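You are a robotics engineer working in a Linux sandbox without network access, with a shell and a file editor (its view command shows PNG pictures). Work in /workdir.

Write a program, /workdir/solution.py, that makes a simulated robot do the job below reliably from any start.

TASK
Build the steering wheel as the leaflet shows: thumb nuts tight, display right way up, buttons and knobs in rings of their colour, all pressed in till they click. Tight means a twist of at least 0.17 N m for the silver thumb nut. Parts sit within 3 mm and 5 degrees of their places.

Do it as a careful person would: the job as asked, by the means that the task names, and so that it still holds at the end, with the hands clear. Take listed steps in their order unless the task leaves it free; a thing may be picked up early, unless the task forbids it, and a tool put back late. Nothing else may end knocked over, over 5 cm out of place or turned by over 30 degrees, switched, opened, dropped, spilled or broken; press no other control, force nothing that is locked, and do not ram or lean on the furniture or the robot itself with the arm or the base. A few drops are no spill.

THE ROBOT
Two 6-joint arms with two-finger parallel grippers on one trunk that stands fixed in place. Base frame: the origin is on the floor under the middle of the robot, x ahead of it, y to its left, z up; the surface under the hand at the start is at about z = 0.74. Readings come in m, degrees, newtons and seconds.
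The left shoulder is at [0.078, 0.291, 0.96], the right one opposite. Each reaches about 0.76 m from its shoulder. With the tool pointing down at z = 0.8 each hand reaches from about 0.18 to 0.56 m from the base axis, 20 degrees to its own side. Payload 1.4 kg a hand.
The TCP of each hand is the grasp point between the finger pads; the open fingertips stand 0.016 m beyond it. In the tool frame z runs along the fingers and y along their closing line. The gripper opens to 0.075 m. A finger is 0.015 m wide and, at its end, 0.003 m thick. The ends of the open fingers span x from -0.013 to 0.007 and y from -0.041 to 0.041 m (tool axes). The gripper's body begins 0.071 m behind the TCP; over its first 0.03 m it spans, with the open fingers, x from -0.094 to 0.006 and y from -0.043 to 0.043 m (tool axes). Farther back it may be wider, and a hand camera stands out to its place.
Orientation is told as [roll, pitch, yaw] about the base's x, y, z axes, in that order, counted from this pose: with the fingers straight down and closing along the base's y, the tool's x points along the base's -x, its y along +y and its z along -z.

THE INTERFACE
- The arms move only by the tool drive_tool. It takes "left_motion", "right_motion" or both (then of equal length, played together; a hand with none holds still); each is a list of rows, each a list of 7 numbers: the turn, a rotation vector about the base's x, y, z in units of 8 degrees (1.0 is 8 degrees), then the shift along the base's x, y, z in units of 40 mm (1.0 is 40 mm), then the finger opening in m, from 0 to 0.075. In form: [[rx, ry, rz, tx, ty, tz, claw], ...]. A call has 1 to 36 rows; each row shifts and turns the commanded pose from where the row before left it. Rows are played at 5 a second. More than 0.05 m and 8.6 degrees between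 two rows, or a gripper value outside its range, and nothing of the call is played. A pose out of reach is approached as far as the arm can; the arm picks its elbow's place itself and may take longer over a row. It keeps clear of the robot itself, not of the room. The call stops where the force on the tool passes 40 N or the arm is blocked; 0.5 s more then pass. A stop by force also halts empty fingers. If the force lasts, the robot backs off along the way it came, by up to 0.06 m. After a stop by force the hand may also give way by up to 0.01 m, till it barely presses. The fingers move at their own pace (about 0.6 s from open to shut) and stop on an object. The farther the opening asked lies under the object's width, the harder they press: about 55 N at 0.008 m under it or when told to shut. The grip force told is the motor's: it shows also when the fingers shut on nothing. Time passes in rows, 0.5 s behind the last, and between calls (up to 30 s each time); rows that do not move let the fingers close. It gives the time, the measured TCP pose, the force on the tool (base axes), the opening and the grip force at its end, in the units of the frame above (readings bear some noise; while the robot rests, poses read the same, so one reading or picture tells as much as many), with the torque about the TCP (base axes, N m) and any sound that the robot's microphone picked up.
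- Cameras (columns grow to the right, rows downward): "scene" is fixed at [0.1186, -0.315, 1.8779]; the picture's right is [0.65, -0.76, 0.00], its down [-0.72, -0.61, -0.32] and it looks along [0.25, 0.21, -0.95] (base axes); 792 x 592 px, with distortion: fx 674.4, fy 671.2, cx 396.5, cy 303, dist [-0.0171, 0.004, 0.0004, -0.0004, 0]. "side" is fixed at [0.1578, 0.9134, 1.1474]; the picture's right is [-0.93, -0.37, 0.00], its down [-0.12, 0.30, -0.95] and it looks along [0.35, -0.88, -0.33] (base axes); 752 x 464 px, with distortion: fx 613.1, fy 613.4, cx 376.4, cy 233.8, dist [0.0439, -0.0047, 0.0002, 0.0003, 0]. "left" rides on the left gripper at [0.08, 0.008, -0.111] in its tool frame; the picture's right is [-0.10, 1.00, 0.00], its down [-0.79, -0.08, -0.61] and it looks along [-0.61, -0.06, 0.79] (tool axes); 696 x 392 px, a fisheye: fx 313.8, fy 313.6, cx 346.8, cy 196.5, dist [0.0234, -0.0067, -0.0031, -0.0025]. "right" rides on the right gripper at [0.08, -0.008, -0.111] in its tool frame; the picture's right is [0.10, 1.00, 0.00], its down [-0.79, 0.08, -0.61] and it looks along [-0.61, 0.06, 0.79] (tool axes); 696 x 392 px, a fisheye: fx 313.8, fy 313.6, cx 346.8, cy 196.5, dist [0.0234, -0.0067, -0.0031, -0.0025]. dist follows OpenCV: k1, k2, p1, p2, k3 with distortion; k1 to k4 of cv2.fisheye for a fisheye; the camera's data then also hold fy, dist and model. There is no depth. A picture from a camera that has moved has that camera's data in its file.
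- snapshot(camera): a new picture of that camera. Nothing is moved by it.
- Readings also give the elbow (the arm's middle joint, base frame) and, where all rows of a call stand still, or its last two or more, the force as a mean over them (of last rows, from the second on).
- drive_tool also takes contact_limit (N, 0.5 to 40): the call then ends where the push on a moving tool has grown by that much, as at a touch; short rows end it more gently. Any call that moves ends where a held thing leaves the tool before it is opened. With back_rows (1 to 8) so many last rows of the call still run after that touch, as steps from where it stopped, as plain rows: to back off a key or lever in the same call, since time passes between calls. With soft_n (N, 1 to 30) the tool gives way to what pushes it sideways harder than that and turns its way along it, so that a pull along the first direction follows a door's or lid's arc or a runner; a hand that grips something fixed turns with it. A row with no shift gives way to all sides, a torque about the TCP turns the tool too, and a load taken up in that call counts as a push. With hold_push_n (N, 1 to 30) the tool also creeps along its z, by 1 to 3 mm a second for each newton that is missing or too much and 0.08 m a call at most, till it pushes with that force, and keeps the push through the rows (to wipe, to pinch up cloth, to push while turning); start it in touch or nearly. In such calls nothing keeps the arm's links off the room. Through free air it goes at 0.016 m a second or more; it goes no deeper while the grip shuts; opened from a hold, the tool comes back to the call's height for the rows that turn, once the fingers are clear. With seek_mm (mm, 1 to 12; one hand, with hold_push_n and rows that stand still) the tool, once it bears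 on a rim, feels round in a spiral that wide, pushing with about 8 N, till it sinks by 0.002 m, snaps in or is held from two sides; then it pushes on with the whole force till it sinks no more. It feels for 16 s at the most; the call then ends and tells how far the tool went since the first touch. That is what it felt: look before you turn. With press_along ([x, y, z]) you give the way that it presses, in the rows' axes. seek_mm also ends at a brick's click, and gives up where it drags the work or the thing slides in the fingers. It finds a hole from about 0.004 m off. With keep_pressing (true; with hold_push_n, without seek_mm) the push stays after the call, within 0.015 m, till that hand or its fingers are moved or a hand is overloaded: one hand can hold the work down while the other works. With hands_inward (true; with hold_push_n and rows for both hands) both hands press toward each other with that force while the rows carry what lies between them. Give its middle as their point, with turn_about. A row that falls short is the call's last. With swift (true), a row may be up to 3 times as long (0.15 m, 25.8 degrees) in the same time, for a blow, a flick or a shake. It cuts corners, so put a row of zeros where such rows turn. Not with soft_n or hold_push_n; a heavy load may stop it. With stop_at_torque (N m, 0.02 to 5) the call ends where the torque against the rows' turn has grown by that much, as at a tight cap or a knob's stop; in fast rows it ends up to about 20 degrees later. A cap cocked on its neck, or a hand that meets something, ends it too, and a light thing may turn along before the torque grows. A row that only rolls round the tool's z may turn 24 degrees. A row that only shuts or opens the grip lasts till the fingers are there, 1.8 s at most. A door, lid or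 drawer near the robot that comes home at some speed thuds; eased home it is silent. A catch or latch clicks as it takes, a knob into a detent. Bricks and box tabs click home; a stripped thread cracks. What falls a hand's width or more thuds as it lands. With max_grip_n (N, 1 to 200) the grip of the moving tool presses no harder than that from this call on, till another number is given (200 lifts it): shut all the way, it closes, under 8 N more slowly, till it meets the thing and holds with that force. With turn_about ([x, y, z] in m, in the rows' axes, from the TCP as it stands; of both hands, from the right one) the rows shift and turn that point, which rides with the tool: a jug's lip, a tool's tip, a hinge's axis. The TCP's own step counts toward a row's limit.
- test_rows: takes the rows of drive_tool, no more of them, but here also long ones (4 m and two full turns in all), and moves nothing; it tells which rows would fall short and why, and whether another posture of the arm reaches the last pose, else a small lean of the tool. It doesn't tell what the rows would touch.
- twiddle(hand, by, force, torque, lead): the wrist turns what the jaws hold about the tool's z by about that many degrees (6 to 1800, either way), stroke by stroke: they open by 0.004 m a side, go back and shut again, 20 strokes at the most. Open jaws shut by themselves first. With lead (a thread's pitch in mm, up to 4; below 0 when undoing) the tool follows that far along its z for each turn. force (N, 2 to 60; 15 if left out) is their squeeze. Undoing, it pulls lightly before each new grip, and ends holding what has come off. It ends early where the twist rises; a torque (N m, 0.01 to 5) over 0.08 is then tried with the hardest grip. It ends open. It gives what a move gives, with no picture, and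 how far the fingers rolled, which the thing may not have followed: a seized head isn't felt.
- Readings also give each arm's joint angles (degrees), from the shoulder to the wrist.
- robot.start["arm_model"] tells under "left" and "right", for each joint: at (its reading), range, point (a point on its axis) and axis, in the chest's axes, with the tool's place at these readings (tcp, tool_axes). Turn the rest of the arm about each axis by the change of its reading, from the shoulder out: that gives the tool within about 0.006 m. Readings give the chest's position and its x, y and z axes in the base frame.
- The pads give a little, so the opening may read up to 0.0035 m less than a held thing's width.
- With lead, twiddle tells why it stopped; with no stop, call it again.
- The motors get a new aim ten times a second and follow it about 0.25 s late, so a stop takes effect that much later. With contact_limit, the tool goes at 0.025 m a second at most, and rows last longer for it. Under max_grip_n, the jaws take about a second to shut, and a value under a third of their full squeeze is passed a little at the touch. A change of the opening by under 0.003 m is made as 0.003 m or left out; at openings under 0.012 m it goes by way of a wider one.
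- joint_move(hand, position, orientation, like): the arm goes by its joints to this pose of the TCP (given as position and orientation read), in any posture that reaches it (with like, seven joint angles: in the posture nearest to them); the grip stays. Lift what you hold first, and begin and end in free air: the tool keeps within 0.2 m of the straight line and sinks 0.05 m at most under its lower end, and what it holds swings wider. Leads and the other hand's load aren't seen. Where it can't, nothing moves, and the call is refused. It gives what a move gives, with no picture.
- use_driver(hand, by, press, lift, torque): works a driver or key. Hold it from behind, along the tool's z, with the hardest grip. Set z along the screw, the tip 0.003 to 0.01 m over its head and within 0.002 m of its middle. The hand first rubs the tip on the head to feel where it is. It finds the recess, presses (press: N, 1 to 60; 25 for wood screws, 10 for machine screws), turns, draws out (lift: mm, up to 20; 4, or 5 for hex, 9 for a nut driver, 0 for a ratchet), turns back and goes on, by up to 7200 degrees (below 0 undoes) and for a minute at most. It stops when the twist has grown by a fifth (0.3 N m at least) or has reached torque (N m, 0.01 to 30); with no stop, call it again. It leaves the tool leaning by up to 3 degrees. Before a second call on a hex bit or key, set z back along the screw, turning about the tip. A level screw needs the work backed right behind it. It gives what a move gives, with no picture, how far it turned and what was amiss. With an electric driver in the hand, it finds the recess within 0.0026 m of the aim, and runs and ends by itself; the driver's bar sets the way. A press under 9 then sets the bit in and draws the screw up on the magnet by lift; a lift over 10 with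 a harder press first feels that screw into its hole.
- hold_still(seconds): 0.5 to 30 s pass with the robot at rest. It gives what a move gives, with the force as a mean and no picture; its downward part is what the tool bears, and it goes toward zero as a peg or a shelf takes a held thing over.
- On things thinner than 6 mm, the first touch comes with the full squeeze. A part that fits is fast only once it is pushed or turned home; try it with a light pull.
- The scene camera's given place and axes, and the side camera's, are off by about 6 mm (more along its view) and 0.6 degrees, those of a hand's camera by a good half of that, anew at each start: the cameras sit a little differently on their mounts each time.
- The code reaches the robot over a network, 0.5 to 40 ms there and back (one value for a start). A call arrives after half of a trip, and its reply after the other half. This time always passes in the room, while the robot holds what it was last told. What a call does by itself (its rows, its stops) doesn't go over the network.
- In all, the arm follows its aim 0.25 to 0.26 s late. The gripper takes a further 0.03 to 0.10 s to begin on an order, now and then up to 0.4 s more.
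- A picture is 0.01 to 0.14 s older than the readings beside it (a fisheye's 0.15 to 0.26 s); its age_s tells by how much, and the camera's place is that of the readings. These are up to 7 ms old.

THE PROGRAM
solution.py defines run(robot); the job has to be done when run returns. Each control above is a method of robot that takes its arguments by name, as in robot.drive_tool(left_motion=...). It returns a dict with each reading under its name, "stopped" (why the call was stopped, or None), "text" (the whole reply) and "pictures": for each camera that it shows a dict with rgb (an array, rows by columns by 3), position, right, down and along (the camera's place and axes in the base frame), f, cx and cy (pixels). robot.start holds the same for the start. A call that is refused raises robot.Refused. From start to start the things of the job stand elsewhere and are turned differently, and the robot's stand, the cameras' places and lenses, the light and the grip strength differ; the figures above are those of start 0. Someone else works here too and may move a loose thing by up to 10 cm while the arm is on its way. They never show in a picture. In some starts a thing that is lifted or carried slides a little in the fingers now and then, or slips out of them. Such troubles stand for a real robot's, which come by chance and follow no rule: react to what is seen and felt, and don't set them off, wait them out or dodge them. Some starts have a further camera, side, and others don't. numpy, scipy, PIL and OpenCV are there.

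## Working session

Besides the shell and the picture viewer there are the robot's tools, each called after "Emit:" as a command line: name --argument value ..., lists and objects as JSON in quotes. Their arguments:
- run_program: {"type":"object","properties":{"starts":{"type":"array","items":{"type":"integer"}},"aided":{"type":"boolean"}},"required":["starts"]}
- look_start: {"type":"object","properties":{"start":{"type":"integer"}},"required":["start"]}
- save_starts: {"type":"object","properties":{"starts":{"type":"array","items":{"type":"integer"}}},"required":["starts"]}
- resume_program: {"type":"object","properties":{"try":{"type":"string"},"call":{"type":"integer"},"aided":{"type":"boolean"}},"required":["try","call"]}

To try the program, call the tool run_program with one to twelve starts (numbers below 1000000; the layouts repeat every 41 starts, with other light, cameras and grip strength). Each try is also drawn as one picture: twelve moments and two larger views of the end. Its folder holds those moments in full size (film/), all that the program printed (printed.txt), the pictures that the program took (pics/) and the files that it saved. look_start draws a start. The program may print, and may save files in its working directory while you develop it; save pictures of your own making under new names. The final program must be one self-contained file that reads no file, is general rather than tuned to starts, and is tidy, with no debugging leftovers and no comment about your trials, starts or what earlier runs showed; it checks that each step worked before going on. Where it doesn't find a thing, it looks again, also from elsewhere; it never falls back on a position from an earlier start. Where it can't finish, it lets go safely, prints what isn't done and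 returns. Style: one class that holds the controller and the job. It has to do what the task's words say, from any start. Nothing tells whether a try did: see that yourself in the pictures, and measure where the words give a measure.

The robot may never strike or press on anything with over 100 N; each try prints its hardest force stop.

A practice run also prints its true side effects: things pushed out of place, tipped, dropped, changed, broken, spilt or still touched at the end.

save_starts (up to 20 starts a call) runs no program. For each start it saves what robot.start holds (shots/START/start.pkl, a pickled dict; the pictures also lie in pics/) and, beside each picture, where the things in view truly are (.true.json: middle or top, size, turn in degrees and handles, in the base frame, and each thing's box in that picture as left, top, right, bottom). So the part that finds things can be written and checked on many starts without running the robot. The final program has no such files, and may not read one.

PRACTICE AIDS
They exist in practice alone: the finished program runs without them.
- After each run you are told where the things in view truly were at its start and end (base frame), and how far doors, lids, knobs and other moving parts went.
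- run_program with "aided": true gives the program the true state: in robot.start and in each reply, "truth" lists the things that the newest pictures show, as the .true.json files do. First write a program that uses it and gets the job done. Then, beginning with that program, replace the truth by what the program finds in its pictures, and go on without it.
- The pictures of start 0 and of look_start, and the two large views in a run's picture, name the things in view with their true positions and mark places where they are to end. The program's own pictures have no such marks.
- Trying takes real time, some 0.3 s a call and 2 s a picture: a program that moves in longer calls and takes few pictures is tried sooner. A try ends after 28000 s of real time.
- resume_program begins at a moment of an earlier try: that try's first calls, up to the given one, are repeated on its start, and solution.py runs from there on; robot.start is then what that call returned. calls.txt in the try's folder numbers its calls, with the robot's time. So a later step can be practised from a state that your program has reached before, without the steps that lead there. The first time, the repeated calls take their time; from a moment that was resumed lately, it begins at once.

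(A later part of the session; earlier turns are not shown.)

Emit:
run_program --starts '[41,42,43,44,49,50,54,65,67,68,80,81]' --aided true

```text
start 41: the program ran to its end; ended at 1953 s after 941 calls; force stops 1, the hardest at 50 N; side effects: none; picture: runs/021_start41/film.png
truly, at the start (base frame, m): shift paddle bar middle [0.327, 0.292, 0.764], turned -74.0 degrees; wheel spacer middle [0.337, -0.379, 0.747], turned -5.0 degrees; steering wheel plate middle [0.522, 0.268, 0.764], turned -104.0 degrees; clamp plate middle [0.229, -0.356, 0.744], turned -53.0 degrees; silver thumb nut middle [0.353, 0.045, 0.746], turned 146.0 degrees; silver thumb nut middle [0.361, -0.024, 0.746], turned -61.0 degrees; silver thumb nut middle [0.375, -0.159, 0.746], turned -78.0 degrees; red push button middle [0.213, -0.041, 0.749], turned 163.0 degrees; yellow push button middle [0.338, 0.093, 0.749], turned -95.0 degrees; white push button middle [0.343, -0.082, 0.749], turned -3.0 degrees; green push button middle [0.252, -0.003, 0.749], turned 5.0 degrees; orange push button middle [0.35, -0.272, 0.749], turned 16.0 degrees; blue push button middle [0.288, -0.021, 0.758], turned -90.0 degrees; purple rotary knob middle [0.46, -0.385, 0.755], turned -90.0 degrees; gold rotary knob middle [0.536, -0.503, 0.751], turned -2.0 degrees; dash display middle [0.527, -0.415, 0.756], turned -90.0 degrees
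truly, at the end (base frame, m): shift paddle bar middle [0.486, -0.046, 0.782], turned -90.0 degrees; wheel spacer middle [0.479, -0.046, 0.791], turned -90.0 degrees; steering wheel plate middle [0.498, -0.046, 0.8], turned -90.0 degrees; clamp plate middle [0.479, -0.044, 0.806], turned -90.0 degrees; silver thumb nut middle [0.497, -0.018, 0.816], turned 118.0 degrees; silver thumb nut middle [0.497, -0.072, 0.816], turned -104.0 degrees; silver thumb nut middle [0.461, -0.045, 0.816], turned -103.0 degrees; red push button middle [0.549, 0.052, 0.803], turned 174.0 degrees; yellow push button middle [0.559, 0.019, 0.803], turned 121.0 degrees; white push button middle [0.523, 0.016, 0.803], turned 177.0 degrees; green push button middle [0.409, -0.305, 0.749], turned -90.0 degrees; orange push button middle [0.559, -0.111, 0.803], turned -124.0 degrees; blue push button middle [0.523, -0.108, 0.803], turned -106.0 degrees; purple rotary knob middle [0.451, 0.008, 0.805], turned -38.0 degrees; gold rotary knob middle [0.451, -0.1, 0.805], turned 46.0 degrees; dash display middle [0.549, -0.046, 0.806], turned -90.0 degrees
Trying again: the fingers met something beside the green button.
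Trying again: the fingers met something beside the green button.
Trying again: the seat of the green button does not show.
Trying again: the fingers met something beside the green button.
GIVE UP green button
Trying again: the right grip does not show under the fingers.
Trying again: the fingers met something beside the right grip.
Trying again: the right grip does not show under the fingers.
The steering wheel is built.

start 42: the program ran to its end; ended at 353 s after 188 calls; force stops 0; side effects: none; picture: runs/021_start42/film.png
truly, at the start (base frame, m): shift paddle bar middle [0.543, -0.164, 0.764], turned -120.0 degrees; wheel spacer middle [0.187, -0.449, 0.747], turned -52.0 degrees; steering wheel plate middle [0.681, -0.26, 0.764], turned -137.0 degrees; clamp plate middle [0.116, -0.534, 0.744], turned -86.0 degrees; silver thumb nut middle [0.372, -0.331, 0.746], turned -78.0 degrees; silver thumb nut middle [0.308, -0.381, 0.746], turned 69.0 degrees; silver thumb nut middle [0.277, -0.416, 0.746], turned 120.0 degrees; red push button middle [0.296, -0.323, 0.758], turned -135.0 degrees; yellow push button middle [0.428, -0.142, 0.749], turned 23.0 degrees; white push button middle [0.262, -0.357, 0.758], turned -135.0 degrees; green push button middle [0.347, -0.197, 0.749], turned -151.0 degrees; orange push button middle [0.19, -0.365, 0.749], turned 157.0 degrees; blue push button middle [0.255, -0.275, 0.749], turned -105.0 degrees; purple rotary knob middle [0.208, -0.632, 0.755], turned -124.0 degrees; gold rotary knob middle [0.05, -0.751, 0.751], turned -102.0 degrees; dash display middle [0.246, -0.695, 0.756], turned -124.0 degrees
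truly, at the end (base frame, m): shift paddle bar middle [0.453, -0.447, 0.812], turned -134.0 degrees; wheel spacer middle [0.187, -0.449, 0.747], turned -52.0 degrees; steering wheel plate middle [0.681, -0.26, 0.764], turned -137.0 degrees; clamp plate middle [0.116, -0.534, 0.744], turned -86.0 degrees; silver thumb nut middle [0.372, -0.331, 0.746], turned -78.0 degrees; silver thumb nut middle [0.308, -0.381, 0.746], turned 69.0 degrees; silver thumb nut middle [0.277, -0.416, 0.746], turned 120.0 degrees; red push button middle [0.296, -0.323, 0.758], turned -135.0 degrees; yellow push button middle [0.426, -0.136, 0.749], turned 83.0 degrees; white push button middle [0.262, -0.357, 0.758], turned -135.0 degrees; green push button middle [0.347, -0.197, 0.749], turned -151.0 degrees; orange push button middle [0.19, -0.365, 0.749], turned 157.0 degrees; blue push button middle [0.255, -0.275, 0.749], turned -105.0 degrees; purple rotary knob middle [0.208, -0.632, 0.755], turned -124.0 degrees; gold rotary knob middle [0.05, -0.751, 0.751], turned -102.0 degrees; dash display middle [0.246, -0.695, 0.756], turned -124.0 degrees
Trying again: the paddle bar does not go in.
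Trying again: the paddle bar slipped out of the fingers.
Trying again: the paddle bar does not show under the fingers.
Trying again: the paddle bar does not show under the fingers.
Stopped: gave up on paddle bar.
Not done: paddle bar, spacer, wheel plate, clamp plate, thumb nut 1, thumb nut 2, thumb nut 3, white button, blue button, yellow button, orange button, red button, green button, purple knob, gold knob, display, left grip, right grip.

start 43: the program ran to its end; ended at 3081 s after 1460 calls; force stops 19, the hardest at 45 N; side effects: none; picture: runs/021_start43/film.png
truly, at the start (base frame, m): shift paddle bar middle [0.411, 0.355, 0.764], turned -103.0 degrees; wheel spacer middle [0.461, -0.336, 0.747], turned 77.0 degrees; steering wheel plate middle [0.583, 0.29, 0.764], turned -87.0 degrees; clamp plate middle [0.358, -0.271, 0.744], turned -119.0 degrees; silver thumb nut middle [0.489, 0.085, 0.746], turned -157.0 degrees; silver thumb nut middle [0.462, -0.108, 0.746], turned -86.0 degrees; silver thumb nut middle [0.486, 0.023, 0.746], turned 170.0 degrees; red push button middle [0.394, -0.05, 0.758], turned 137.0 degrees; yellow push button middle [0.356, 0.224, 0.749], turned 88.0 degrees; white push button middle [0.337, -0.102, 0.749], turned 132.0 degrees; green push button middle [0.317, 0.162, 0.749], turned -175.0 degrees; orange push button middle [0.388, -0.175, 0.749], turned 63.0 degrees; blue push button middle [0.392, 0.048, 0.758], turned -89.0 degrees; purple rotary knob middle [0.586, -0.336, 0.755], turned -108.0 degrees; gold rotary knob middle [0.432, -0.437, 0.751], turned 143.0 degrees; dash display middle [0.64, -0.386, 0.756], turned -108.0 degrees
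truly, at the end (base frame, m): shift paddle bar middle [0.587, 0.005, 0.782], turned -89.0 degrees; wheel spacer middle [0.579, 0.005, 0.791], turned -90.0 degrees; steering wheel plate middle [0.598, 0.004, 0.8], turned -90.0 degrees; clamp plate middle [0.579, 0.004, 0.806], turned -90.0 degrees; silver thumb nut middle [0.597, 0.032, 0.816], turned 176.0 degrees; silver thumb nut middle [0.597, -0.022, 0.816], turned -80.0 degrees; silver thumb nut middle [0.561, 0.005, 0.816], turned 32.0 degrees; red push button middle [0.649, 0.102, 0.804], turned 114.0 degrees; yellow push button middle [0.659, 0.069, 0.803], turned 76.0 degrees; white push button middle [0.623, 0.066, 0.804], turned -86.0 degrees; green push button middle [0.649, -0.094, 0.804], turned -132.0 degrees; orange push button middle [0.659, -0.061, 0.803], turned -132.0 degrees; blue push button middle [0.623, -0.058, 0.803], turned -116.0 degrees; purple rotary knob middle [0.551, 0.058, 0.805], turned -86.0 degrees; gold rotary knob middle [0.551, -0.05, 0.805], turned -162.0 degrees; dash display middle [0.649, 0.004, 0.807], turned -90.0 degrees
Trying again: the paddle bar does not go in.
Trying again: the paddle bar does not go in.
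Trying again: the paddle bar does not go in.
Trying again: the white button did not click.
Trying again: the yellow button did not click.
Trying again: the red button did not click.
Trying again: the fingers met something beside the green button.
Trying again: the white button did not click.
Trying again: the yellow button did not click.
Trying again: the red button did not click.
Trying again: the green button did not click.
Trying again: the white button did not click.
Trying again: the yellow button did not click.
Trying again: the red button did not click.
Trying again: the green button did not click.
Trying again: the white button did not click.
Trying again: the red button did not click.
Trying again: the green button did not click.
GIVE UP white button
GIVE UP red button
GIVE UP green button
Trying again: the display did not click.
Trying again: the display did not click.
Trying again: the display did not click.
Trying again: the display did not click.
GIVE UP display
The steering wheel is built.

start 44: the program ran to its end; ended at 2593 s after 1272 calls; force stops 13, the hardest at 121 N; side effects: none; picture: runs/021_start44/film.png
truly, at the start (base frame, m): shift paddle bar middle [0.292, 0.155, 0.764], turned -99.0 degrees; wheel spacer middle [0.587, -0.221, 0.747], turned -112.0 degrees; steering wheel plate middle [0.523, 0.098, 0.764], turned -104.0 degrees; clamp plate middle [0.297, -0.367, 0.744], turned -179.0 degrees; silver thumb nut middle [0.376, -0.041, 0.746], turned -34.0 degrees; silver thumb nut middle [0.383, -0.125, 0.746], turned -38.0 degrees; silver thumb nut middle [0.379, -0.22, 0.746], turned 73.0 degrees; red push button middle [0.329, -0.213, 0.749], turned -47.0 degrees; yellow push button middle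 [0.381, 0.086, 0.749], turned -117.0 degrees; white push button middle [0.353, -0.267, 0.749], turned -71.0 degrees; green push button middle [0.213, -0.211, 0.749], turned 53.0 degrees; orange push button middle [0.245, -0.283, 0.749], turned 1.0 degrees; blue push button middle [0.252, -0.147, 0.749], turned -67.0 degrees; purple rotary knob middle [0.416, -0.458, 0.755], turned -86.0 degrees; gold rotary knob middle [0.439, -0.616, 0.751], turned 74.0 degrees; dash display middle [0.63, -0.486, 0.752], turned 104.0 degrees
truly, at the end (base frame, m): shift paddle bar middle [0.486, -0.145, 0.782], turned -90.0 degrees; wheel spacer middle [0.479, -0.145, 0.791], turned -90.0 degrees; steering wheel plate middle [0.498, -0.145, 0.8], turned -89.0 degrees; clamp plate middle [0.48, -0.145, 0.806], turned -90.0 degrees; silver thumb nut middle [0.497, -0.172, 0.816], turned 12.0 degrees; silver thumb nut middle [0.497, -0.118, 0.816], turned -110.0 degrees; silver thumb nut middle [0.461, -0.145, 0.816], turned 72.0 degrees; red push button middle [0.354, -0.302, 0.749], turned -75.0 degrees; yellow push button middle [0.558, -0.079, 0.803], turned 134.0 degrees; white push button middle [0.522, -0.082, 0.803], turned -47.0 degrees; green push button middle [0.55, -0.242, 0.803], turned -122.0 degrees; orange push button middle [0.56, -0.209, 0.803], turned -87.0 degrees; blue push button middle [0.524, -0.206, 0.803], turned 168.0 degrees; purple rotary knob middle [0.45, -0.091, 0.805], turned 10.0 degrees; gold rotary knob middle [0.452, -0.199, 0.805], turned 138.0 degrees; dash display middle [0.549, -0.144, 0.806], turned -89.0 degrees
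Trying again: the thumb nut 1 does not sit at its seat.
Trying again: the seat of the white button does not show.
Trying again: the seat of the red button does not show.
Trying again: the arm was stopped on its way.
Trying again: the red button is not where it was.
Trying again: the wheel plate does not show under the fingers.
Trying again: the arm was stopped on its way.
Trying again: the arm was stopped on its way.
Trying again: the arm was stopped on its way.
Trying again: the arm was stopped on its way.
GIVE UP red button
GIVE UP green button
Trying again: the purple knob does not go in.
Trying again: the purple knob does not go in.
Trying again: the display does not show under the fingers.
Trying again: the arm was stopped on its way.
The steering wheel is built.

start 49: the program ran to its end; ended at 253 s after 130 calls; force stops 0; side effects: none; picture: runs/021_start49/film.png
truly, at the start (base frame, m): shift paddle bar middle [0.222, 0.227, 0.764], turned -116.0 degrees; wheel spacer middle [0.303, -0.296, 0.747], turned 97.0 degrees; steering wheel plate middle [0.541, 0.141, 0.764], turned -90.0 degrees; clamp plate middle [0.614, -0.485, 0.744], turned -112.0 degrees; silver thumb nut middle [0.33, -0.044, 0.746], turned -40.0 degrees; silver thumb nut middle [0.334, -0.11, 0.746], turned -106.0 degrees; silver thumb nut middle [0.31, -0.186, 0.746], turned 64.0 degrees; red push button middle [0.245, -0.088, 0.758], turned -91.0 degrees; yellow push button middle [0.183, 0.076, 0.749], turned -27.0 degrees; white push button middle [0.187, -0.143, 0.749], turned -79.0 degrees; green push button middle [0.192, -0.004, 0.749], turned -31.0 degrees; orange push button middle [0.2, -0.345, 0.749], turned 72.0 degrees; blue push button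 middle [0.184, -0.078, 0.749], turned -26.0 degrees; purple rotary knob middle [0.41, -0.435, 0.755], turned -90.0 degrees; gold rotary knob middle [0.303, -0.504, 0.751], turned -133.0 degrees; dash display middle [0.477, -0.465, 0.756], turned -90.0 degrees
truly, at the end (base frame, m): shift paddle bar middle [0.375, -0.119, 0.778], turned -73.0 degrees; wheel spacer middle [0.303, -0.296, 0.747], turned 97.0 degrees; steering wheel plate middle [0.541, 0.141, 0.764], turned -90.0 degrees; clamp plate middle [0.614, -0.485, 0.744], turned -112.0 degrees; silver thumb nut middle [0.33, -0.042, 0.748], turned -40.0 degrees; silver thumb nut middle [0.334, -0.11, 0.746], turned -106.0 degrees; silver thumb nut middle [0.31, -0.186, 0.746], turned 64.0 degrees; red push button middle [0.245, -0.088, 0.758], turned -91.0 degrees; yellow push button middle [0.183, 0.076, 0.749], turned -27.0 degrees; white push button middle [0.187, -0.143, 0.749], turned -79.0 degrees; green push button middle [0.192, -0.004, 0.749], turned -31.0 degrees; orange push button middle [0.2, -0.345, 0.749], turned 72.0 degrees; blue push button middle [0.184, -0.078, 0.749], turned -26.0 degrees; purple rotary knob middle [0.41, -0.435, 0.755], turned -90.0 degrees; gold rotary knob middle [0.303, -0.504, 0.751], turned -133.0 degrees; dash display middle [0.477, -0.465, 0.756], turned -90.0 degrees
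Trying again: the paddle bar does not sit at its seat.
Trying again: the paddle bar does not show under the fingers.
Trying again: the paddle bar does not show under the fingers.
Trying again: the paddle bar does not show under the fingers.
Stopped: gave up on paddle bar.
Not done: paddle bar, spacer, wheel plate, clamp plate, thumb nut 1, thumb nut 2, thumb nut 3, white button, blue button, yellow button, orange button, red button, green button, purple knob, gold knob, display, left grip, right grip.

start 50: the program ran to its end; ended at 1646 s after 816 calls; force stops 3, the hardest at 44 N; side effects: none; picture: runs/021_start50/film.png
truly, at the start (base frame, m): shift paddle bar middle [0.339, 0.228, 0.764], turned -80.0 degrees; wheel spacer middle [0.326, -0.391, 0.747], turned 16.0 degrees; steering wheel plate middle [0.571, 0.166, 0.764], turned -90.0 degrees; clamp plate middle [0.322, -0.56, 0.744], turned 86.0 degrees; silver thumb nut middle [0.418, -0.014, 0.746], turned 105.0 degrees; silver thumb nut middle [0.432, -0.112, 0.746], turned -81.0 degrees; silver thumb nut middle [0.438, -0.064, 0.746], turned -43.0 degrees; red push button middle [0.338, -0.119, 0.758], turned -90.0 degrees; yellow push button middle [0.378, 0.09, 0.749], turned 145.0 degrees; white push button middle [0.407, -0.174, 0.749], turned 162.0 degrees; green push button middle [0.282, -0.006, 0.749], turned 72.0 degrees; orange push button middle [0.424, -0.288, 0.749], turned 53.0 degrees; blue push button middle [0.287, -0.13, 0.749], turned 101.0 degrees; purple rotary knob middle [0.508, -0.443, 0.755], turned -88.0 degrees; gold rotary knob middle [0.51, -0.503, 0.755], turned -88.0 degrees; dash display middle [0.754, -0.359, 0.752], turned -155.0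 degrees
truly, at the end (base frame, m): shift paddle bar middle [0.536, -0.095, 0.782], turned -90.0 degrees; wheel spacer middle [0.53, -0.095, 0.791], turned -90.0 degrees; steering wheel plate middle [0.548, -0.096, 0.8], turned -89.0 degrees; clamp plate middle [0.528, -0.095, 0.806], turned -90.0 degrees; silver thumb nut middle [0.547, -0.122, 0.816], turned 84.0 degrees; silver thumb nut middle [0.511, -0.095, 0.816], turned -80.0 degrees; silver thumb nut middle [0.547, -0.068, 0.816], turned -27.0 degrees; red push button middle [0.598, 0.003, 0.803], turned -64.0 degrees; yellow push button middle [0.608, -0.03, 0.804], turned 132.0 degrees; white push button middle [0.372, -0.538, 0.749], turned -134.0 degrees; green push button middle [0.6, -0.193, 0.803], turned -105.0 degrees; orange push button middle [0.609, -0.16, 0.803], turned -163.0 degrees; blue push button middle [0.287, -0.13, 0.749], turned 101.0 degrees; purple rotary knob middle [0.508, -0.443, 0.755], turned -88.0 degrees; gold rotary knob middle [0.51, -0.503, 0.755], turned -88.0 degrees; dash display middle [0.754, -0.359, 0.752], turned -155.0 degrees
Trying again: no hand reaches the left grip.
Trying again: no hand reaches the left grip.
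Trying again: no hand reaches the left grip.
Trying again: no hand reaches the left grip.
Trying again: the right grip is not where it was.
Trying again: the seat of the white button does not show.
Trying again: the fingers met something beside the blue button.
Trying again: the yellow button did not click.
Trying again: the red button did not click.
Trying again: the seat of the white button does not show.
Trying again: the fingers met something beside the blue button.
Trying again: the yellow button did not click.
Stopped: the white button could not be fitted.
Not done: white button, blue button, yellow button, purple knob, gold knob, display, left grip, right grip.

start 54: the program crashed; ended at 690 s after 355 calls; force stops 0; side effects: none; picture: runs/021_start54/film.png
truly, at the start (base frame, m): shift paddle bar middle [0.364, 0.185, 0.764], turned -78.0 degrees; wheel spacer middle [0.388, -0.372, 0.747], turned 63.0 degrees; steering wheel plate middle [0.581, 0.156, 0.764], turned -89.0 degrees; clamp plate middle [0.745, -0.576, 0.744], turned 84.0 degrees; silver thumb nut middle [0.388, -0.07, 0.746], turned 109.0 degrees; silver thumb nut middle [0.395, -0.14, 0.746], turned -120.0 degrees; silver thumb nut middle [0.411, -0.279, 0.746], turned 63.0 degrees; red push button middle [0.396, -0.218, 0.749], turned -49.0 degrees; yellow push button middle [0.295, -0.027, 0.749], turned 12.0 degrees; white push button middle [0.298, -0.181, 0.749], turned 47.0 degrees; green push button middle [0.271, -0.074, 0.749], turned 87.0 degrees; orange push button middle [0.284, -0.288, 0.749], turned -36.0 degrees; blue push button middle [0.284, -0.114, 0.749], turned -61.0 degrees; purple rotary knob middle [0.514, -0.472, 0.755], turned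 -89.0 degrees; gold rotary knob middle [0.514, -0.532, 0.755], turned -89.0 degrees; dash display middle [0.7, -0.452, 0.752], turned -165.0 degrees
truly, at the end (base frame, m): shift paddle bar middle [0.536, -0.145, 0.782], turned -90.0 degrees; wheel spacer middle [0.529, -0.145, 0.791], turned -90.0 degrees; steering wheel plate middle [0.548, -0.145, 0.8], turned -90.0 degrees; clamp plate middle [0.644, -0.608, 0.744], turned 98.0 degrees; silver thumb nut middle [0.388, -0.07, 0.746], turned 109.0 degrees; silver thumb nut middle [0.395, -0.14, 0.746], turned -120.0 degrees; silver thumb nut middle [0.411, -0.279, 0.746], turned 63.0 degrees; red push button middle [0.396, -0.218, 0.749], turned -49.0 degrees; yellow push button middle [0.295, -0.027, 0.749], turned 12.0 degrees; white push button middle [0.298, -0.181, 0.749], turned 47.0 degrees; green push button middle [0.271, -0.074, 0.749], turned 87.0 degrees; orange push button middle [0.284, -0.288, 0.749], turned -36.0 degrees; blue push button middle [0.284, -0.114, 0.749], turned -61.0 degrees; purple rotary knob middle [0.474, -0.444, 0.755], turned -107.0 degrees; gold rotary knob middle [0.456, -0.501, 0.755], turned -106.0 degrees; dash display middle [0.7, -0.452, 0.752], turned -165.0 degrees
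Trying again: the paddle bar does not go in.
Trying again: the fingers did not shut on the clamp plate.
Trying again: the clamp plate does not show under the fingers.
Trying again: the clamp plate does not show under the fingers.
Stopped: the clamp plate could not be fitted.
Traceback (most recent call last):
  File "solution.py", line 2108, in run
    try: (restore(robot) if STATE else WheelBuilder(robot)).run()
         ~~~~~~~~~~~~~~~~~~~~~~~~~~~~~~~~~~~~~~~~~~~~~~~~~~~~~~^^
  File "solution.py", line 1972, in run
    self.park(hand)
    ~~~~~~~~~^^^^^^
  File "solution.py", line 1433, in park
    self.travel(hand, tool_pose((0.17, 0.56 * side_of(hand), 0.97), 70 * side_of(hand), 8))
    ~~~~~~~~~~~^^^^^^^^^^^^^^^^^^^^^^^^^^^^^^^^^^^^^^^^^^^^^^^^^^^^^^^^^^^^^^^^^^^^^^^^^^^^
  File "solution.py", line 2065, in g
    try: r = f(self, *a, **k)
             ~^^^^^^^^^^^^^^^
  File "solution.py", line 1425, in travel
    raise Trouble("the arm was stopped on its way")
<run_path>.Trouble: the arm was stopped on its way

start 65: the program ran to its end; ended at 480 s after 250 calls; force stops 0; side effects: none; picture: runs/021_start65/film.png
truly, at the start (base frame, m): shift paddle bar middle [0.281, 0.243, 0.764], turned -83.0 degrees; wheel spacer middle [0.62, -0.34, 0.747], turned 145.0 degrees; steering wheel plate middle [0.493, 0.163, 0.764], turned -87.0 degrees; clamp plate middle [0.333, -0.434, 0.744], turned 143.0 degrees; silver thumb nut middle [0.348, -0.034, 0.746], turned 45.0 degrees; silver thumb nut middle [0.342, -0.091, 0.746], turned -155.0 degrees; silver thumb nut middle [0.389, -0.237, 0.746], turned -105.0 degrees; red push button middle [0.234, -0.153, 0.749], turned -168.0 degrees; yellow push button middle [0.353, 0.032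, 0.749], turned 35.0 degrees; white push button middle [0.342, -0.197, 0.749], turned -32.0 degrees; green push button middle [0.226, 0.002, 0.749], turned -14.0 degrees; orange push button middle [0.236, -0.301, 0.749], turned 19.0 degrees; blue push button middle [0.234, -0.091, 0.749], turned -155.0 degrees; purple rotary knob middle [0.46, -0.435, 0.755], turned -90.0 degrees; gold rotary knob middle [0.46, -0.495, 0.755], turned -90.0 degrees; dash display middle [0.527, -0.465, 0.756], turned -90.0 degrees
truly, at the end (base frame, m): shift paddle bar middle [0.486, -0.095, 0.782], turned -90.0 degrees; wheel spacer middle [0.478, -0.095, 0.791], turned -90.0 degrees; steering wheel plate middle [0.498, -0.095, 0.8], turned -90.0 degrees; clamp plate middle [0.302, -0.55, 0.744], turned 139.0 degrees; silver thumb nut middle [0.348, -0.034, 0.746], turned 45.0 degrees; silver thumb nut middle [0.342, -0.091, 0.746], turned -155.0 degrees; silver thumb nut middle [0.389, -0.237, 0.746], turned -105.0 degrees; red push button middle [0.234, -0.153, 0.749], turned -168.0 degrees; yellow push button middle [0.353, 0.032, 0.749], turned 35.0 degrees; white push button middle [0.342, -0.197, 0.749], turned -32.0 degrees; green push button middle [0.226, 0.002, 0.749], turned -14.0 degrees; orange push button middle [0.236, -0.301, 0.749], turned 19.0 degrees; blue push button middle [0.234, -0.091, 0.749], turned -155.0 degrees; purple rotary knob middle [0.46, -0.435, 0.755], turned -90.0 degrees; gold rotary knob middle [0.46, -0.495, 0.755], turned -90.0 degrees; dash display middle [0.527, -0.465, 0.756], turned -90.0 degrees
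Stopped: the clamp plate could not be fitted.
Not done: clamp plate, thumb nut 1, thumb nut 2, thumb nut 3, white button, blue button, yellow button, orange button, red button, green button, purple knob, gold knob, display, left grip, right grip.

start 67: the program ran to its end; ended at 2763 s after 1269 calls; force stops 1, the hardest at 40 N; side effects: none; picture: runs/021_start67/film.png
truly, at the start (base frame, m): shift paddle bar middle [0.366, 0.352, 0.764], turned -93.0 degrees; wheel spacer middle [0.392, -0.151, 0.747], turned 163.0 degrees; steering wheel plate middle [0.642, 0.363, 0.764], turned -99.0 degrees; clamp plate middle [0.486, -0.294, 0.744], turned -92.0 degrees; silver thumb nut middle [0.484, 0.154, 0.746], turned -127.0 degrees; silver thumb nut middle [0.464, 0.034, 0.746], turned -126.0 degrees; silver thumb nut middle [0.468, -0.053, 0.746], turned -126.0 degrees; red push button middle [0.338, 0.054, 0.749], turned -55.0 degrees; yellow push button middle [0.35, 0.223, 0.749], turned 148.0 degrees; white push button middle [0.318, -0.007, 0.749], turned 74.0 degrees; green push button middle [0.328, 0.115, 0.749], turned -43.0 degrees; orange push button middle [0.501, -0.151, 0.749], turned -111.0 degrees; blue push button middle [0.438, 0.14, 0.749], turned -34.0 degrees; purple rotary knob middle [0.547, -0.263, 0.751], turned -61.0 degrees; gold rotary knob middle [0.426, -0.373, 0.751], turned -159.0 degrees; dash display middle [0.697, -0.316, 0.756], turned -82.0 degrees
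truly, at the end (base frame, m): shift paddle bar middle [0.587, 0.055, 0.782], turned -89.0 degrees; wheel spacer middle [0.579, 0.054, 0.791], turned -90.0 degrees; steering wheel plate middle [0.598, 0.055, 0.8], turned -90.0 degrees; clamp plate middle [0.579, 0.055, 0.806], turned -90.0 degrees; silver thumb nut middle [0.597, 0.082, 0.816], turned -159.0 degrees; silver thumb nut middle [0.561, 0.055, 0.816], turned -153.0 degrees; silver thumb nut middle [0.597, 0.028, 0.816], turned -96.0 degrees; red push button middle [0.334, 0.07, 0.749], turned -136.0 degrees; yellow push button middle [0.459, 0.326, 0.749], turned -89.0 degrees; white push button middle [0.362, 0.434, 0.749], turned -108.0 degrees; green push button middle [0.65, -0.043, 0.804], turned 147.0 degrees; orange push button middle [0.46, -0.278, 0.749], turned 93.0 degrees; blue push button middle [0.422, 0.435, 0.749], turned -68.0 degrees; purple rotary knob middle [0.547, -0.263, 0.751], turned -61.0 degrees; gold rotary knob middle [0.426, -0.373, 0.751], turned -159.0 degrees; dash display middle [0.697, -0.316, 0.756], turned -82.0 degrees
Trying again: the thumb nut 3 does not sit at its seat.
Trying again: the thumb nut 3 does not go in.
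Trying again: the thumb nut 3 does not go in.
Trying again: the seat of the white button does not show.
Trying again: the seat of the blue button does not show.
Trying again: the seat of the yellow button does not show.
Trying again: the seat of the orange button does not show.
Trying again: the seat of the red button does not show.
Trying again: the green button did not click.
Trying again: the seat of the white button does not show.
Stopped: the blue button could not be fitted.
Not done: white button, blue button, yellow button, orange button, red button, green button, purple knob, gold knob, display, left grip, right grip.

start 68: the program ran to its end; ended at 2158 s after 1052 calls; force stops 0; side effects: none; picture: runs/021_start68/film.png
truly, at the start (base frame, m): shift paddle bar middle [0.329, 0.406, 0.764], turned -95.0 degrees; wheel spacer middle [0.364, -0.148, 0.747], turned -92.0 degrees; steering wheel plate middle [0.529, 0.337, 0.764], turned -86.0 degrees; clamp plate middle [0.301, -0.326, 0.744], turned 27.0 degrees; silver thumb nut middle [0.355, 0.176, 0.746], turned -60.0 degrees; silver thumb nut middle [0.382, 0.056, 0.746], turned 95.0 degrees; silver thumb nut middle [0.387, -0.015, 0.746], turned -96.0 degrees; red push button middle [0.328, 0.006, 0.749], turned -155.0 degrees; yellow push button middle [0.236, 0.154, 0.749], turned -15.0 degrees; white push button middle [0.288, -0.017, 0.758], turned -90.0 degrees; green push button middle [0.288, 0.127, 0.758], turned -90.0 degrees; orange push button middle [0.384, -0.226, 0.749], turned -81.0 degrees; blue push button middle [0.226, 0.015, 0.749], turned 3.0 degrees; purple rotary knob middle [0.459, -0.268, 0.755], turned -86.0 degrees; gold rotary knob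 middle [0.538, -0.475, 0.751], turned 1.0 degrees; dash display middle [0.743, -0.262, 0.752], turned 118.0 degrees
truly, at the end (base frame, m): shift paddle bar middle [0.486, 0.055, 0.782], turned -90.0 degrees; wheel spacer middle [0.479, 0.054, 0.791], turned -90.0 degrees; steering wheel plate middle [0.498, 0.054, 0.8], turned -90.0 degrees; clamp plate middle [0.478, 0.055, 0.806], turned -90.0 degrees; silver thumb nut middle [0.497, 0.028, 0.816], turned -76.0 degrees; silver thumb nut middle [0.497, 0.082, 0.816], turned 63.0 degrees; silver thumb nut middle [0.43, 0.01, 0.813], turned 78.0 degrees; red push button middle [0.328, 0.006, 0.749], turned -155.0 degrees; yellow push button middle [0.558, 0.12, 0.803], turned -176.0 degrees; white push button middle [0.29, -0.016, 0.758], turned -94.0 degrees; green push button middle [0.549, -0.043, 0.803], turned -126.0 degrees; orange push button middle [0.559, -0.01, 0.803], turned -143.0 degrees; blue push button middle [0.523, -0.008, 0.803], turned 166.0 degrees; purple rotary knob middle [0.451, 0.108, 0.805], turned -51.0 degrees; gold rotary knob middle [0.451, 0.0, 0.805], turned 52.0 degrees; dash display middle [0.549, 0.055, 0.806], turned -90.0 degrees
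Trying again: the fingers did not shut on the clamp plate.
Trying again: the thumb nut 3 does not sit at its seat.
Trying again: the fingers did not shut on the thumb nut 3.
Trying again: the fingers did not shut on the thumb nut 3.
Trying again: the fingers did not shut on the thumb nut 3.
GIVE UP thumb nut 3
Trying again: the white button is held askew.
Trying again: the fingers met something beside the red button.
Trying again: the white button is held askew.
Trying again: the fingers met something beside the red button.
Trying again: the white button is held askew.
Trying again: the fingers met something beside the red button.
Trying again: the white button is held askew.
Trying again: the fingers met something beside the red button.
GIVE UP white button
GIVE UP red button
Trying again: the fingers did not shut on the display.
Trying again: the right grip does not show under the fingers.
Trying again: the right grip does not show under the fingers.
Trying again: the right grip does not show under the fingers.
Trying again: the right grip does not show under the fingers.
GIVE UP right grip
The steering wheel is built.

start 80: the program ran to its end; ended at 220 s after 115 calls; force stops 0; side effects: none; picture: runs/021_start80/film.png
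truly, at the start (base frame, m): shift paddle bar middle [0.45, 0.254, 0.764], turned -82.0 degrees; wheel spacer middle [0.708, -0.09, 0.747], turned 174.0 degrees; steering wheel plate middle [0.646, 0.154, 0.764], turned -96.0 degrees; clamp plate middle [0.38, -0.257, 0.744], turned 170.0 degrees; silver thumb nut middle [0.487, 0.007, 0.746], turned 173.0 degrees; silver thumb nut middle [0.471, -0.042, 0.746], turned -99.0 degrees; silver thumb nut middle [0.467, -0.123, 0.746], turned -36.0 degrees; red push button middle [0.316, -0.06, 0.749], turned -140.0 degrees; yellow push button middle [0.436, 0.102, 0.749], turned -74.0 degrees; white push button middle [0.339, -0.165, 0.749], turned -93.0 degrees; green push button middle [0.388, 0.027, 0.758], turned -90.0 degrees; orange push button middle [0.506, -0.239, 0.749], turned 133.0 degrees; blue push button middle [0.444, 0.03, 0.749], turned -150.0 degrees; purple rotary knob middle [0.467, -0.313, 0.751], turned 126.0 degrees; gold rotary knob middle [0.51, -0.489, 0.751], turned 61.0 degrees; dash display middle [0.698, -0.36, 0.756], turned -73.0 degrees
truly, at the end (base frame, m): shift paddle bar middle [0.587, -0.045, 0.782], turned -91.0 degrees; wheel spacer middle [0.753, -0.085, 0.747], turned 152.0 degrees; steering wheel plate middle [0.627, 0.209, 0.764], turned -93.0 degrees; clamp plate middle [0.38, -0.257, 0.744], turned 170.0 degrees; silver thumb nut middle [0.487, 0.007, 0.746], turned 173.0 degrees; silver thumb nut middle [0.471, -0.042, 0.746], turned -99.0 degrees; silver thumb nut middle [0.467, -0.123, 0.746], turned -36.0 degrees; red push button middle [0.316, -0.06, 0.749], turned -140.0 degrees; yellow push button middle [0.436, 0.102, 0.749], turned -74.0 degrees; white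 push button middle [0.339, -0.165, 0.749], turned -93.0 degrees; green push button middle [0.388, 0.027, 0.758], turned -90.0 degrees; orange push button middle [0.506, -0.239, 0.749], turned 133.0 degrees; blue push button middle [0.444, 0.03, 0.749], turned -150.0 degrees; purple rotary knob middle [0.467, -0.313, 0.751], turned 126.0 degrees; gold rotary knob middle [0.51, -0.489, 0.751], turned 61.0 degrees; dash display middle [0.698, -0.36, 0.756], turned -73.0 degrees
Trying again: the fingers did not shut on the spacer.
Trying again: the spacer is not where it was.
Trying again: the spacer is not where it was.
Trying again: the spacer is not where it was.
Stopped: gave up on spacer.
Not done: spacer, wheel plate, clamp plate, thumb nut 1, thumb nut 2, thumb nut 3, white button, blue button, yellow button, orange button, red button, green button, purple knob, gold knob, display, left grip, right grip.

start 81: the program ran to its end; ended at 3418 s after 1521 calls; force stops 27, the hardest at 50 N; side effects: none; picture: runs/021_start81/film.png
truly, at the start (base frame, m): shift paddle bar middle [0.381, 0.287, 0.764], turned -92.0 degrees; wheel spacer middle [0.467, -0.333, 0.747], turned 36.0 degrees; steering wheel plate middle [0.595, 0.311, 0.764], turned -101.0 degrees; clamp plate middle [0.386, -0.475, 0.744], turned 84.0 degrees; silver thumb nut middle [0.472, -0.112, 0.746], turned -104.0 degrees; silver thumb nut middle [0.461, 0.075, 0.746], turned -120.0 degrees; silver thumb nut middle [0.474, -0.236, 0.746], turned -130.0 degrees; red push button middle [0.388, -0.069, 0.758], turned -90.0 degrees; yellow push button middle [0.363, 0.157, 0.749], turned -101.0 degrees; white push button middle [0.43, -0.126, 0.749], turned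 79.0 degrees; green push button middle [0.328, 0.063, 0.749], turned -115.0 degrees; orange push button middle [0.413, -0.241, 0.749], turned -73.0 degrees; blue push button middle [0.438, -0.06, 0.749], turned -79.0 degrees; purple rotary knob middle [0.636, -0.397, 0.755], turned -89.0 degrees; gold rotary knob middle [0.542, -0.504, 0.751], turned -52.0 degrees; dash display middle [0.704, -0.425, 0.756], turned -89.0 degrees
truly, at the end (base frame, m): shift paddle bar middle [0.587, -0.045, 0.782], turned -90.0 degrees; wheel spacer middle [0.579, -0.045, 0.791], turned -90.0 degrees; steering wheel plate middle [0.598, -0.045, 0.8], turned -90.0 degrees; clamp plate middle [0.578, -0.045, 0.806], turned -90.0 degrees; silver thumb nut middle [0.623, -0.055, 0.808], turned -168.0 degrees; silver thumb nut middle [0.561, -0.045, 0.816], turned -141.0 degrees; silver thumb nut middle [0.58, 0.006, 0.808], turned -87.0 degrees; red push button middle [0.648, 0.054, 0.804], turned 126.0 degrees; yellow push button middle [0.658, 0.021, 0.803], turned 135.0 degrees; white push button middle [0.622, 0.017, 0.804], turned 157.0 degrees; green push button middle [0.65, -0.142, 0.803], turned -146.0 degrees; orange push button middle [0.66, -0.109, 0.803], turned -150.0 degrees; blue push button middle [0.624, -0.106, 0.803], turned -63.0 degrees; purple rotary knob middle [0.551, 0.009, 0.805], turned -36.0 degrees; gold rotary knob middle [0.551, -0.099, 0.805], turned -5.0 degrees; dash display middle [0.723, -0.425, 0.756], turned -81.0 degrees
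Trying again: the fingers did not shut on the left grip.
Trying again: the left grip does not show under the fingers.
Trying again: the left grip does not show under the fingers.
Trying again: the arm was stopped on its way.
Trying again: the fingers did not shut on the right grip.
Trying again: the arm was stopped on its way.
Trying again: the fingers did not shut on the clamp plate.
Trying again: the thumb nut 1 does not show under the fingers.
Trying again: the wheel plate does not show under the fingers.
Trying again: the thumb nut 3 does not go in.
Trying again: the thumb nut 2 is not tight.
Trying again: the thumb nut 2 is not tight.
Trying again: the wheel plate does not show under the fingers.
GIVE UP thumb nut 2
Trying again: the seat of the white button does not show.
Trying again: the wheel plate does not show under the fingers.
Trying again: the arm was stopped on its way.
Trying again: the arm was stopped on its way.
Trying again: the wheel plate does not show under the fingers.
Trying again: the white button did not click.
Trying again: the wheel plate does not show under the fingers.
Trying again: the orange button does not go in.
Trying again: the wheel plate does not show under the fingers.
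Trying again: the wheel plate does not show under the fingers.
Trying again: the yellow button did not click.
Trying again: the orange button did not click.
Trying again: the red button did not click.
Trying again: the white button did not click.
Trying again: the yellow button did not click.
Trying again: the red button did not click.
GIVE UP white button
GIVE UP yellow button
GIVE UP red button
Trying again: the arm was stopped on its way.
Trying again: the arm was stopped on its way.
Trying again: the arm was stopped on its way.
Trying again: the fingers met something beside the display.
Trying again: the fingers did not shut on the display.
Trying again: the fingers met something beside the display.
Trying again: the display does not show under the fingers.
GIVE UP display
GIVE UP left grip
The steering wheel is built.
```

```bash
cd /workdir; cat dev/L; grep -n "====\|TROUBLE" runs/021_start49/log.txt | head; grep -A75 "==== paddle bar" runs/021_start49/log.txt | head -80 | cut -c1-230
```

```text
#!/bin/bash
# L run start from to [width]: lines of a log
awk -v a=$3 -v b=$4 '{n=substr($1,2,length($1)-2)+0} n>=a && n<=b' /workdir/runs/*$1_start$2/log.txt | sed 's/  */ /g; s/\[ /[/g; s/ \]/]/g; s/np.float64//g; s/array//g' | cut -c1-${5:-190}
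27:[3] ==== left grip aside t8
72:[34] ==== right grip aside t74
101:[53] ==== paddle bar  t107
178:[101] TROUBLE in confirm the paddle bar does not sit at its seat
181:[102] ==== paddle bar  t200
199:[110] TROUBLE in approach the paddle bar does not show under the fingers
202:[111] ==== paddle bar  t218
220:[119] TROUBLE in approach the paddle bar does not show under the fingers
223:[120] ==== paddle bar  t233
241:[128] TROUBLE in approach the paddle bar does not show under the fingers
[53] ==== paddle bar  t107
[53]   plan -> right cost 0.37 tool [204 136 774 -25  -4   0] rel pitch 4 w20.0 seat
[54]     d r n24 t113  F [-2.  -4.5 -1.7] tz -0.04 w75.1 g0   
[55]    spot r paddle bar 0.67 p0.79 e0.70 r0 [ 212  229  762 -115    0] | true [222 227 764] y-116 t0 bel-true [-10.6   2.1   0.1] y-115 t0
[56]     d r n16 t118  F [-0.1 -1.  -0.5] tz 0.01 w75.1 g0   
[58]     d r n10 t120  F [ 0.   0.8 -0.8] tz -0.05 w75.1 g0   
[59]    see r paddle bar ok 0.72/0.72 n201 [ 4.6  1.4  4.8  0.6  0.  -0.6] sd [5.6 4.5 4.6 0.7 0.5 0.8] | true [222 227 764] y-116 t0 bel-true [-8.3  1.3  0.1] y-115 t0
[59]   plan -> right cost 0.37 tool [202 137 774 -25  -4   0] rel pitch 4 w20.0 seat
[60]     d r n18 t126  F [ 0.8  1.7 -0.6] tz 0.0 w33.3 g0   
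[61]    see r paddle bar ok 0.71/0.71 n307 [ 1.3  0.1  4.4  0.6  0.3 -0.3] sd [4.6 3.5 4.2 0.7 0.5 0.6] | true [222 227 764] y-116 t0 bel-true [-7.9  0.4  0.2] y-115 t0
[62]     d r n7 t128 {'contact_limit': 15} F [-0.5 -0.8  0.9] tz -0.04 w33.3 g0   
[63]    see r paddle bar ok 0.68/0.68 n327 [-0.6 -0.9 -1.1 -0.1  0.2  0.1] sd [1.6 1.5 2.  0.3 0.3 0.3] | true [222 227 764] y-116 t0 bel-true [-7.8  0.2  0.2] y-115 t0
[64]     d r n6 t130 {'contact_limit': 15} F [-1.1 -1.4  0.5] tz 0.0 w33.3 g0   
[65]     d r n6 t132 {'contact_limit': 8} F [-0.6  0.8  1.3] tz 0.01 w33.3 g0   
[66]     d r n1 t133  F [-0.1  0.1  1. ] tz 0.0 w19.1 g56   
[67]     d r n6 t134  F [ 0.1 -1.1 -1.2] tz -0.02 w19.1 g56   
[68]    see r paddle bar ok 0.74/0.75 n358 [-0.9  0.7 -0.1  0.   0.2  0.3] sd [1.4 1.1 1.5 1.9 2.8 1.5] | true [223 228 791] y-116 t1 bel-true [-10.    0.8   2.4] y-115 t0
[68]   plan_load -> sqTrue w19.1 seat
[69]     d r n18 t139  F [-0.1 -0.3 -0.7] tz 0.0 w19.1 g56   
[70]    see r paddle bar ok WIDE 0.27/0.78 n334 [  4.8   0.3 -12.7  -0.1 -28.2  -0.8] sd [4.  0.8 4.  2.  9.  3. ] | true [445 -97 857] y-92 t29 bel-true [-6.9 -0.6 -1.2] y-91 t28
[70]    see r jig ok 0.94 n128 [-4.1 -0.6 -0.8  0.   0.5  0.4] sd [4.2 3.4 3.1 0.4 0.7 0.6] 
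[70]   look_at_work -> (array([10.5, -0.8, 75.3]), 'tilt 28.7')
[71]     d r n27 t146 {'contact_limit': 15} F [ 2.7  0.8 -1.6] tz -0.02 w19.1 g55   
[72]    see r paddle bar ok 0.84/0.84 n337 [-0.   0.  -0.1 -0.1  0.  -0. ] sd [0.3 0.3 0.4 0.3 0.5 0.2] | true [ 393 -104  828] y-91 t12 bel-true [-5.6 -1.9  1.4] y-91 t11
[72]    see r jig ok 0.86 n186 [-2.7 -1.3  0.8 -0.2  0.5 -0.1] sd [2.4 2.1 2.  0.3 0.4 0.4] 
[72]   look_at_work -> (array([-41.5,  -8.7,  46.6]), 'tilt 11.9')
[73]     d r n11 t149 {'contact_limit': 15} F [-0.1  0.4 -1. ] tz -0.02 w19.1 g56   
[74]    see r paddle bar ok 0.84/0.84 n337 [ 0.   0.  -0.  -0.   0.1  0. ] sd [0.3 0.2 0.3 0.2 0.5 0.2] | true [ 385 -105  823] y-91 t9 bel-true [-4.3 -1.6 -0.8] y-91 t9
[74]    see r jig ok 0.87 n162 [ 0.1 -0.3 -0.5 -0.  -0.  -0. ] sd [1.3 1.2 1.2 0.2 0.3 0.2] 
[74]   look_at_work -> (array([-50.4, -10.1,  40.9]), 'tilt 9.4')
[75]     d r n20 t154 {'contact_limit': 15} F [-1.4  0.7 -0.2] tz -0.04 w19.1 g56   
[76]     d r n17 t156 {'contact_limit': 4} F [-3.8 -0.5 -0.2] tz 0.0 w19.1 g56   {'right hand out of reach,': 'row 5 (row 5: joint 4 at its end (1 is at the shoulder); short by 0.003 m and 1.0 degrees)'}
[77]    see r paddle bar ok 0.79/0.80 n337 [ 0.   0.  -0.1 -0.  -0.  -0.1] sd [0.3 0.2 0.3 0.2 0.5 0.2] | true [ 377 -107  805] y-91 t6 bel-true [-4.8 -1.4 -0.2] y-91 t6
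[77]    see r jig ok 0.83/0.84 n143 [ 0.7  0.  -0.7  0.  -0.2  0.1] sd [3.7 3.  3.2 0.4 0.7 0.6] 
[77]   look_at_work -> (array([-59.3, -12. ,  23.9]), 'tilt 5.9')
[77]   height_over_seat -> 23.9
[78]     d r n2 t162 {'hold_push_n': 8, 'seek_mm': 4} F [ 0.4 -0.1  6.2] tz 0.01 w19.3 g56  row 2: it sank and bears again, or is held from two sides {'went since the first tou': [0.0077, 0.0036, -0.0059]}
[79]    see r paddle bar ok WIDE 0.35/0.81 n345 [-0.5 -0.   3.  -3.3 15.  -0. ] sd [4.  0.7 4.  2.3 9.  2.8] | true [ 381 -103  798] y-91 t10 bel-true [-5.4 -1.3 -0.3] y-91 t10
[79]    see r jig ok 0.87 n183 [-2.1  0.3 -0.8 -0.2  0.2  0.1] sd [3.8 3.2 3.4 0.5 0.7 0.6] 
[79]   look_at_work -> (array([-54.1,  -8.3,  16.4]), 'tilt 10.2')
[79]   height_over_seat -> 16.4
[80]     d r n6 t165 {'hold_push_n': 2} F [4.4 0.9 2.2] tz 0.01 w19.3 g56   
[81]     d r n12 t166  F [ 3.1  0.1 -1.7] tz -0.01 w19.3 g56   {'right hand out of reach,': 'row 2 (row 2: joint 4 at its end (1 is at the shoulder); short by 0.006 m and 0.0 degrees)'}
[82]    see r paddle bar ok WIDE 0.37/0.81 n345 [-0.5 -0.   3.  -3.3 15.  -0. ] sd [4.  0.7 4.  2.3 9.  2.8] | true [ 377 -104  799] y-91 t11 bel-true [-5.  -1.2  0.3] y-91 t11
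[82]    see r jig ok 0.84/0.85 n144 [-0.8  0.7  0.3 -0.2 -0.1  0.3] sd [2.5 1.8 2.4 0.3 0.5 0.3] 
[82]   look_at_work -> (array([-58.7,  -9.4,  17.3]), 'tilt 11.1')
[83]     d r n16 t168 {'contact_limit': 15} F [ 2.   0.5 -1.5] tz -0.01 w19.3 g56   {'right hand out of reach,': 'row 4 (row 4: joint 4 at its end (1 is at the shoulder); short by 0.008 m and 1.0 degrees)'}
[84]    see r paddle bar ok 0.83/0.84 n337 [-0.1 -0.   0.  -0.1  0.1  0.1] sd [0.3 0.3 0.4 0.3 0.5 0.2] | true [ 385 -104  807] y-91 t8 bel-true [-4.8 -0.9  0.1] y-91 t8
[84]    see r jig ok 0.88 n196 [-1.3  0.4  0.6 -0.   0.2 -0. ] sd [1.2 0.9 1.2 0.2 0.3 0.2] 
[84]   look_at_work -> (array([-50. ,  -8.8,  24.6]), 'tilt 8.3')
[85]     d r n13 t170 {'contact_limit': 15} F [-8.6  0.9 -2.8] tz 0.5 w19.3 g56   {'right hand out of reach,': 'row 4 (row 4: joint 4 at its end (1 is at the shoulder); short by 0.008 m and 1.0 degrees)'}
[86]    see r paddle bar ok WIDE 0.66/0.83 n335 [-1.4 -0.5 -0.7 -0.4  0.   0.8] sd [4.  0.8 4.  2.2 9.  2.9] | true [ 386 -105  812] y-88 t7 bel-true [-2.1 -2.9 -0.6] y-88 t7
[86]    see r jig ok 0.83/0.85 n195 [ 2.4 -1.8 -0.5 -0.1 -0.2 -0.5] sd [1.3 1.  1.  0.2 0.3 0.2] 
[86]   look_at_work -> (array([-49.1, -10. ,  30.1]), 'tilt 7.0')
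[87]     d r n28 t173 {'contact_limit': 15} F [-14.2  -0.2  -2.1] tz 1.02 w20.2 g56   {'right hand out of reach,': 'row 8 (row 8: joint 4 at its end (1 is at the shoulder); short by 0.004 m and 0.0 degrees)'}
[88]     d r n19 t174 {'contact_limit': 4} F [-2.1  0.8 -0.9] tz 0.39 w20.0 g56  row 4: TOUCH 
[89]    see r paddle bar ok WIDE 0.01/0.76 n340 [-6.9 -2.7 -1.7 -1.   0.4  3.8] sd [4.  0.9 4.  2.3 9.  3. ] | true [ 388 -108  811] y-81 t5 bel-true [-5.9 -1.2  0.4] y-81 t5
[89]    see r jig ok 0.88 n177 [-1.2 -0.1  0.6  0.3  0.1  0.3] sd [3.6 3.  3.2 0.4 0.7 0.6] 
[89]   look_at_work -> (array([-47.9, -12.1,  28.8]), 'tilt 4.7')
[89]   height_over_seat -> 28.8
[90]     d r n2 t185 {'hold_push_n': 8, 'seek_mm': 6} F [-2.  -0.5  4.4] tz 0.16 w19.1 g56  row 2: it sank and bears again, or is held from two sides {'right hand out of reach,': 'row 2 (row 2: joint 4 at its end (1 is at the shou
[91]    see r paddle bar NO 0.03/0.09 n319 [ 0.  -0.2 -0.  -0.  -0.   0. ] sd [0.3 0.3 0.4 0.3 0.5 0.3] | true [ 396 -112  801] y-88 t61 bel-true [-21.8   2.4 -29. ] y-87 t13
[91]    see r jig ok 0.51/0.52 n246 [-2.9 -1.   0.7  0.7  0.4  0.2] sd [3.7 3.2 3.5 0.5 0.8 0.6] 
[91]   look_at_work -> (array([-54.6, -11.3, -10.8]), 'tilt 12.7')
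[91]   height_over_seat -> -10.8
[92]     d r n6 t187 {'hold_push_n': 2} F [3.5 0.7 2. ] tz 0.18 w19.1 g57   
[92]   release 
[93]     d r n1 t188  F [1.  0.6 2.4] tz 0.0 w30.1 g0   
[94]     d r n6 t189  F [ 2.6  1.2 -1.4] tz -0.04 w30.1 g0   {'right hand out of reach,': 'row 3 (row 3: joint 4 at its end (1 is at the shoulder); short by 0.012 m and 0.0 degrees)'}
[95]    see r jig NO 0.41/0.41 n300 [-2.4 -0.1  0.3  0.2  0.3  0.2] sd [2.6 2.2 2.5 0.4 0.6 0.4] 
[95]   seen_at_seat -> (None, '| true [ 376 -120  778] y-73 t16 bel-true [54.8 23.5  3.8] y-90 t0')
[96]     d r n16 t194  F [ 2.5  0.5 -0.2] tz 0.01 w74.9 g0   
[98]    see r jig ok 0.46/0.48 n176 [ 1.6  0.7  1.2  0.1 -0.4  0.3] sd [4.5 3.6 3.4 0.4 0.7 0.5] 
[98]   seen_at_seat -> (None, '| true [ 375 -119  778] y-73 t16 bel-true [55.9 22.5  3.8] y-90 t0')
[99]     d r n16 t198  F [1.3 0.  0.7] tz 0.02 w74.9 g0   
[101]    see r jig ok 0.67/0.67 n250 [ 0.1  1.7  0.8  0.3 -0.1 -0.1] sd [4.  4.1 3.5 0.5 0.6 0.5] 
--
[102] ==== paddle bar  t200
[102]   plan -> right cost 0.26 tool [ 457 -184  793    0    8    0] rel pitch 8 w20.0 seat
[103]     d r n16 t204  F [-1.2 -0.8 -0.5] tz 0.03 w74.9 g0   
```

```bash
cd /workdir && cat dev/M; dev/M 021 49 63 68 70 72 cols=2 w=800
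```

```text
#!/usr/bin/env python
"""M run start n n n ... [crop=x0,y0,x1,y1] [cols=3] [w=464]: montage of overlay pictures into v/a.png"""
import sys,glob,cv2,numpy as np
a=[x for x in sys.argv[1:] if '=' not in x]; o=dict(x.split('=') for x in sys.argv[1:] if '=' in x)
ims=[];run,start=a[0],a[1]
for n in a[2:]:
    if ':' in n: start,n=n.split(':')
    d=glob.glob(f'/workdir/runs/*{run}_start{start}')[0]
    if 'raw' in o:
        import os; A=sorted(int(os.path.basename(f)[1:5]) for f in glob.glob(d+'/s[0-9]*.pkl')); B=sorted((int(os.path.basename(f).split('_')[0]),f) for f in glob.glob(d+'/pics/*.png') if not os.path.basename(f).startswith('000_')); im=cv2.imread(B[len(B)-len(A)+A.index(int(n))][1]); im=cv2.resize((255*(im/255.)**.75).astype(np.uint8),None,fx=2,fy=2,interpolation=cv2.INTER_CUBIC)
    else: im=cv2.imread(f'{d}/o{int(n):04d}.jpg')
    if 'crop' in o: x0,y0,x1,y1=[2*int(v) for v in o['crop'].split(',')]; im=im[y0:y1,x0:x1]
    w=int(o.get('w',464)); im=cv2.resize(im,(w,im.shape[0]*w//im.shape[1]),interpolation=cv2.INTER_AREA)
    cv2.putText(im,f'{start}:{n}',(4,14),0,.5,(0,255,255)); ims.append(im)
c=min(int(o.get('cols',3)),len(ims)); h=max(i.shape[0] for i in ims); ims=[np.pad(i,((0,h-i.shape[0]),(0,0),(0,0))) for i in ims]
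ims+=[0*ims[0]]*(-len(ims)%c)
cv2.imwrite('/workdir/v/a.png',np.vstack([np.hstack(ims[i:i+c]) for i in range(0,len(ims),c)]))
```

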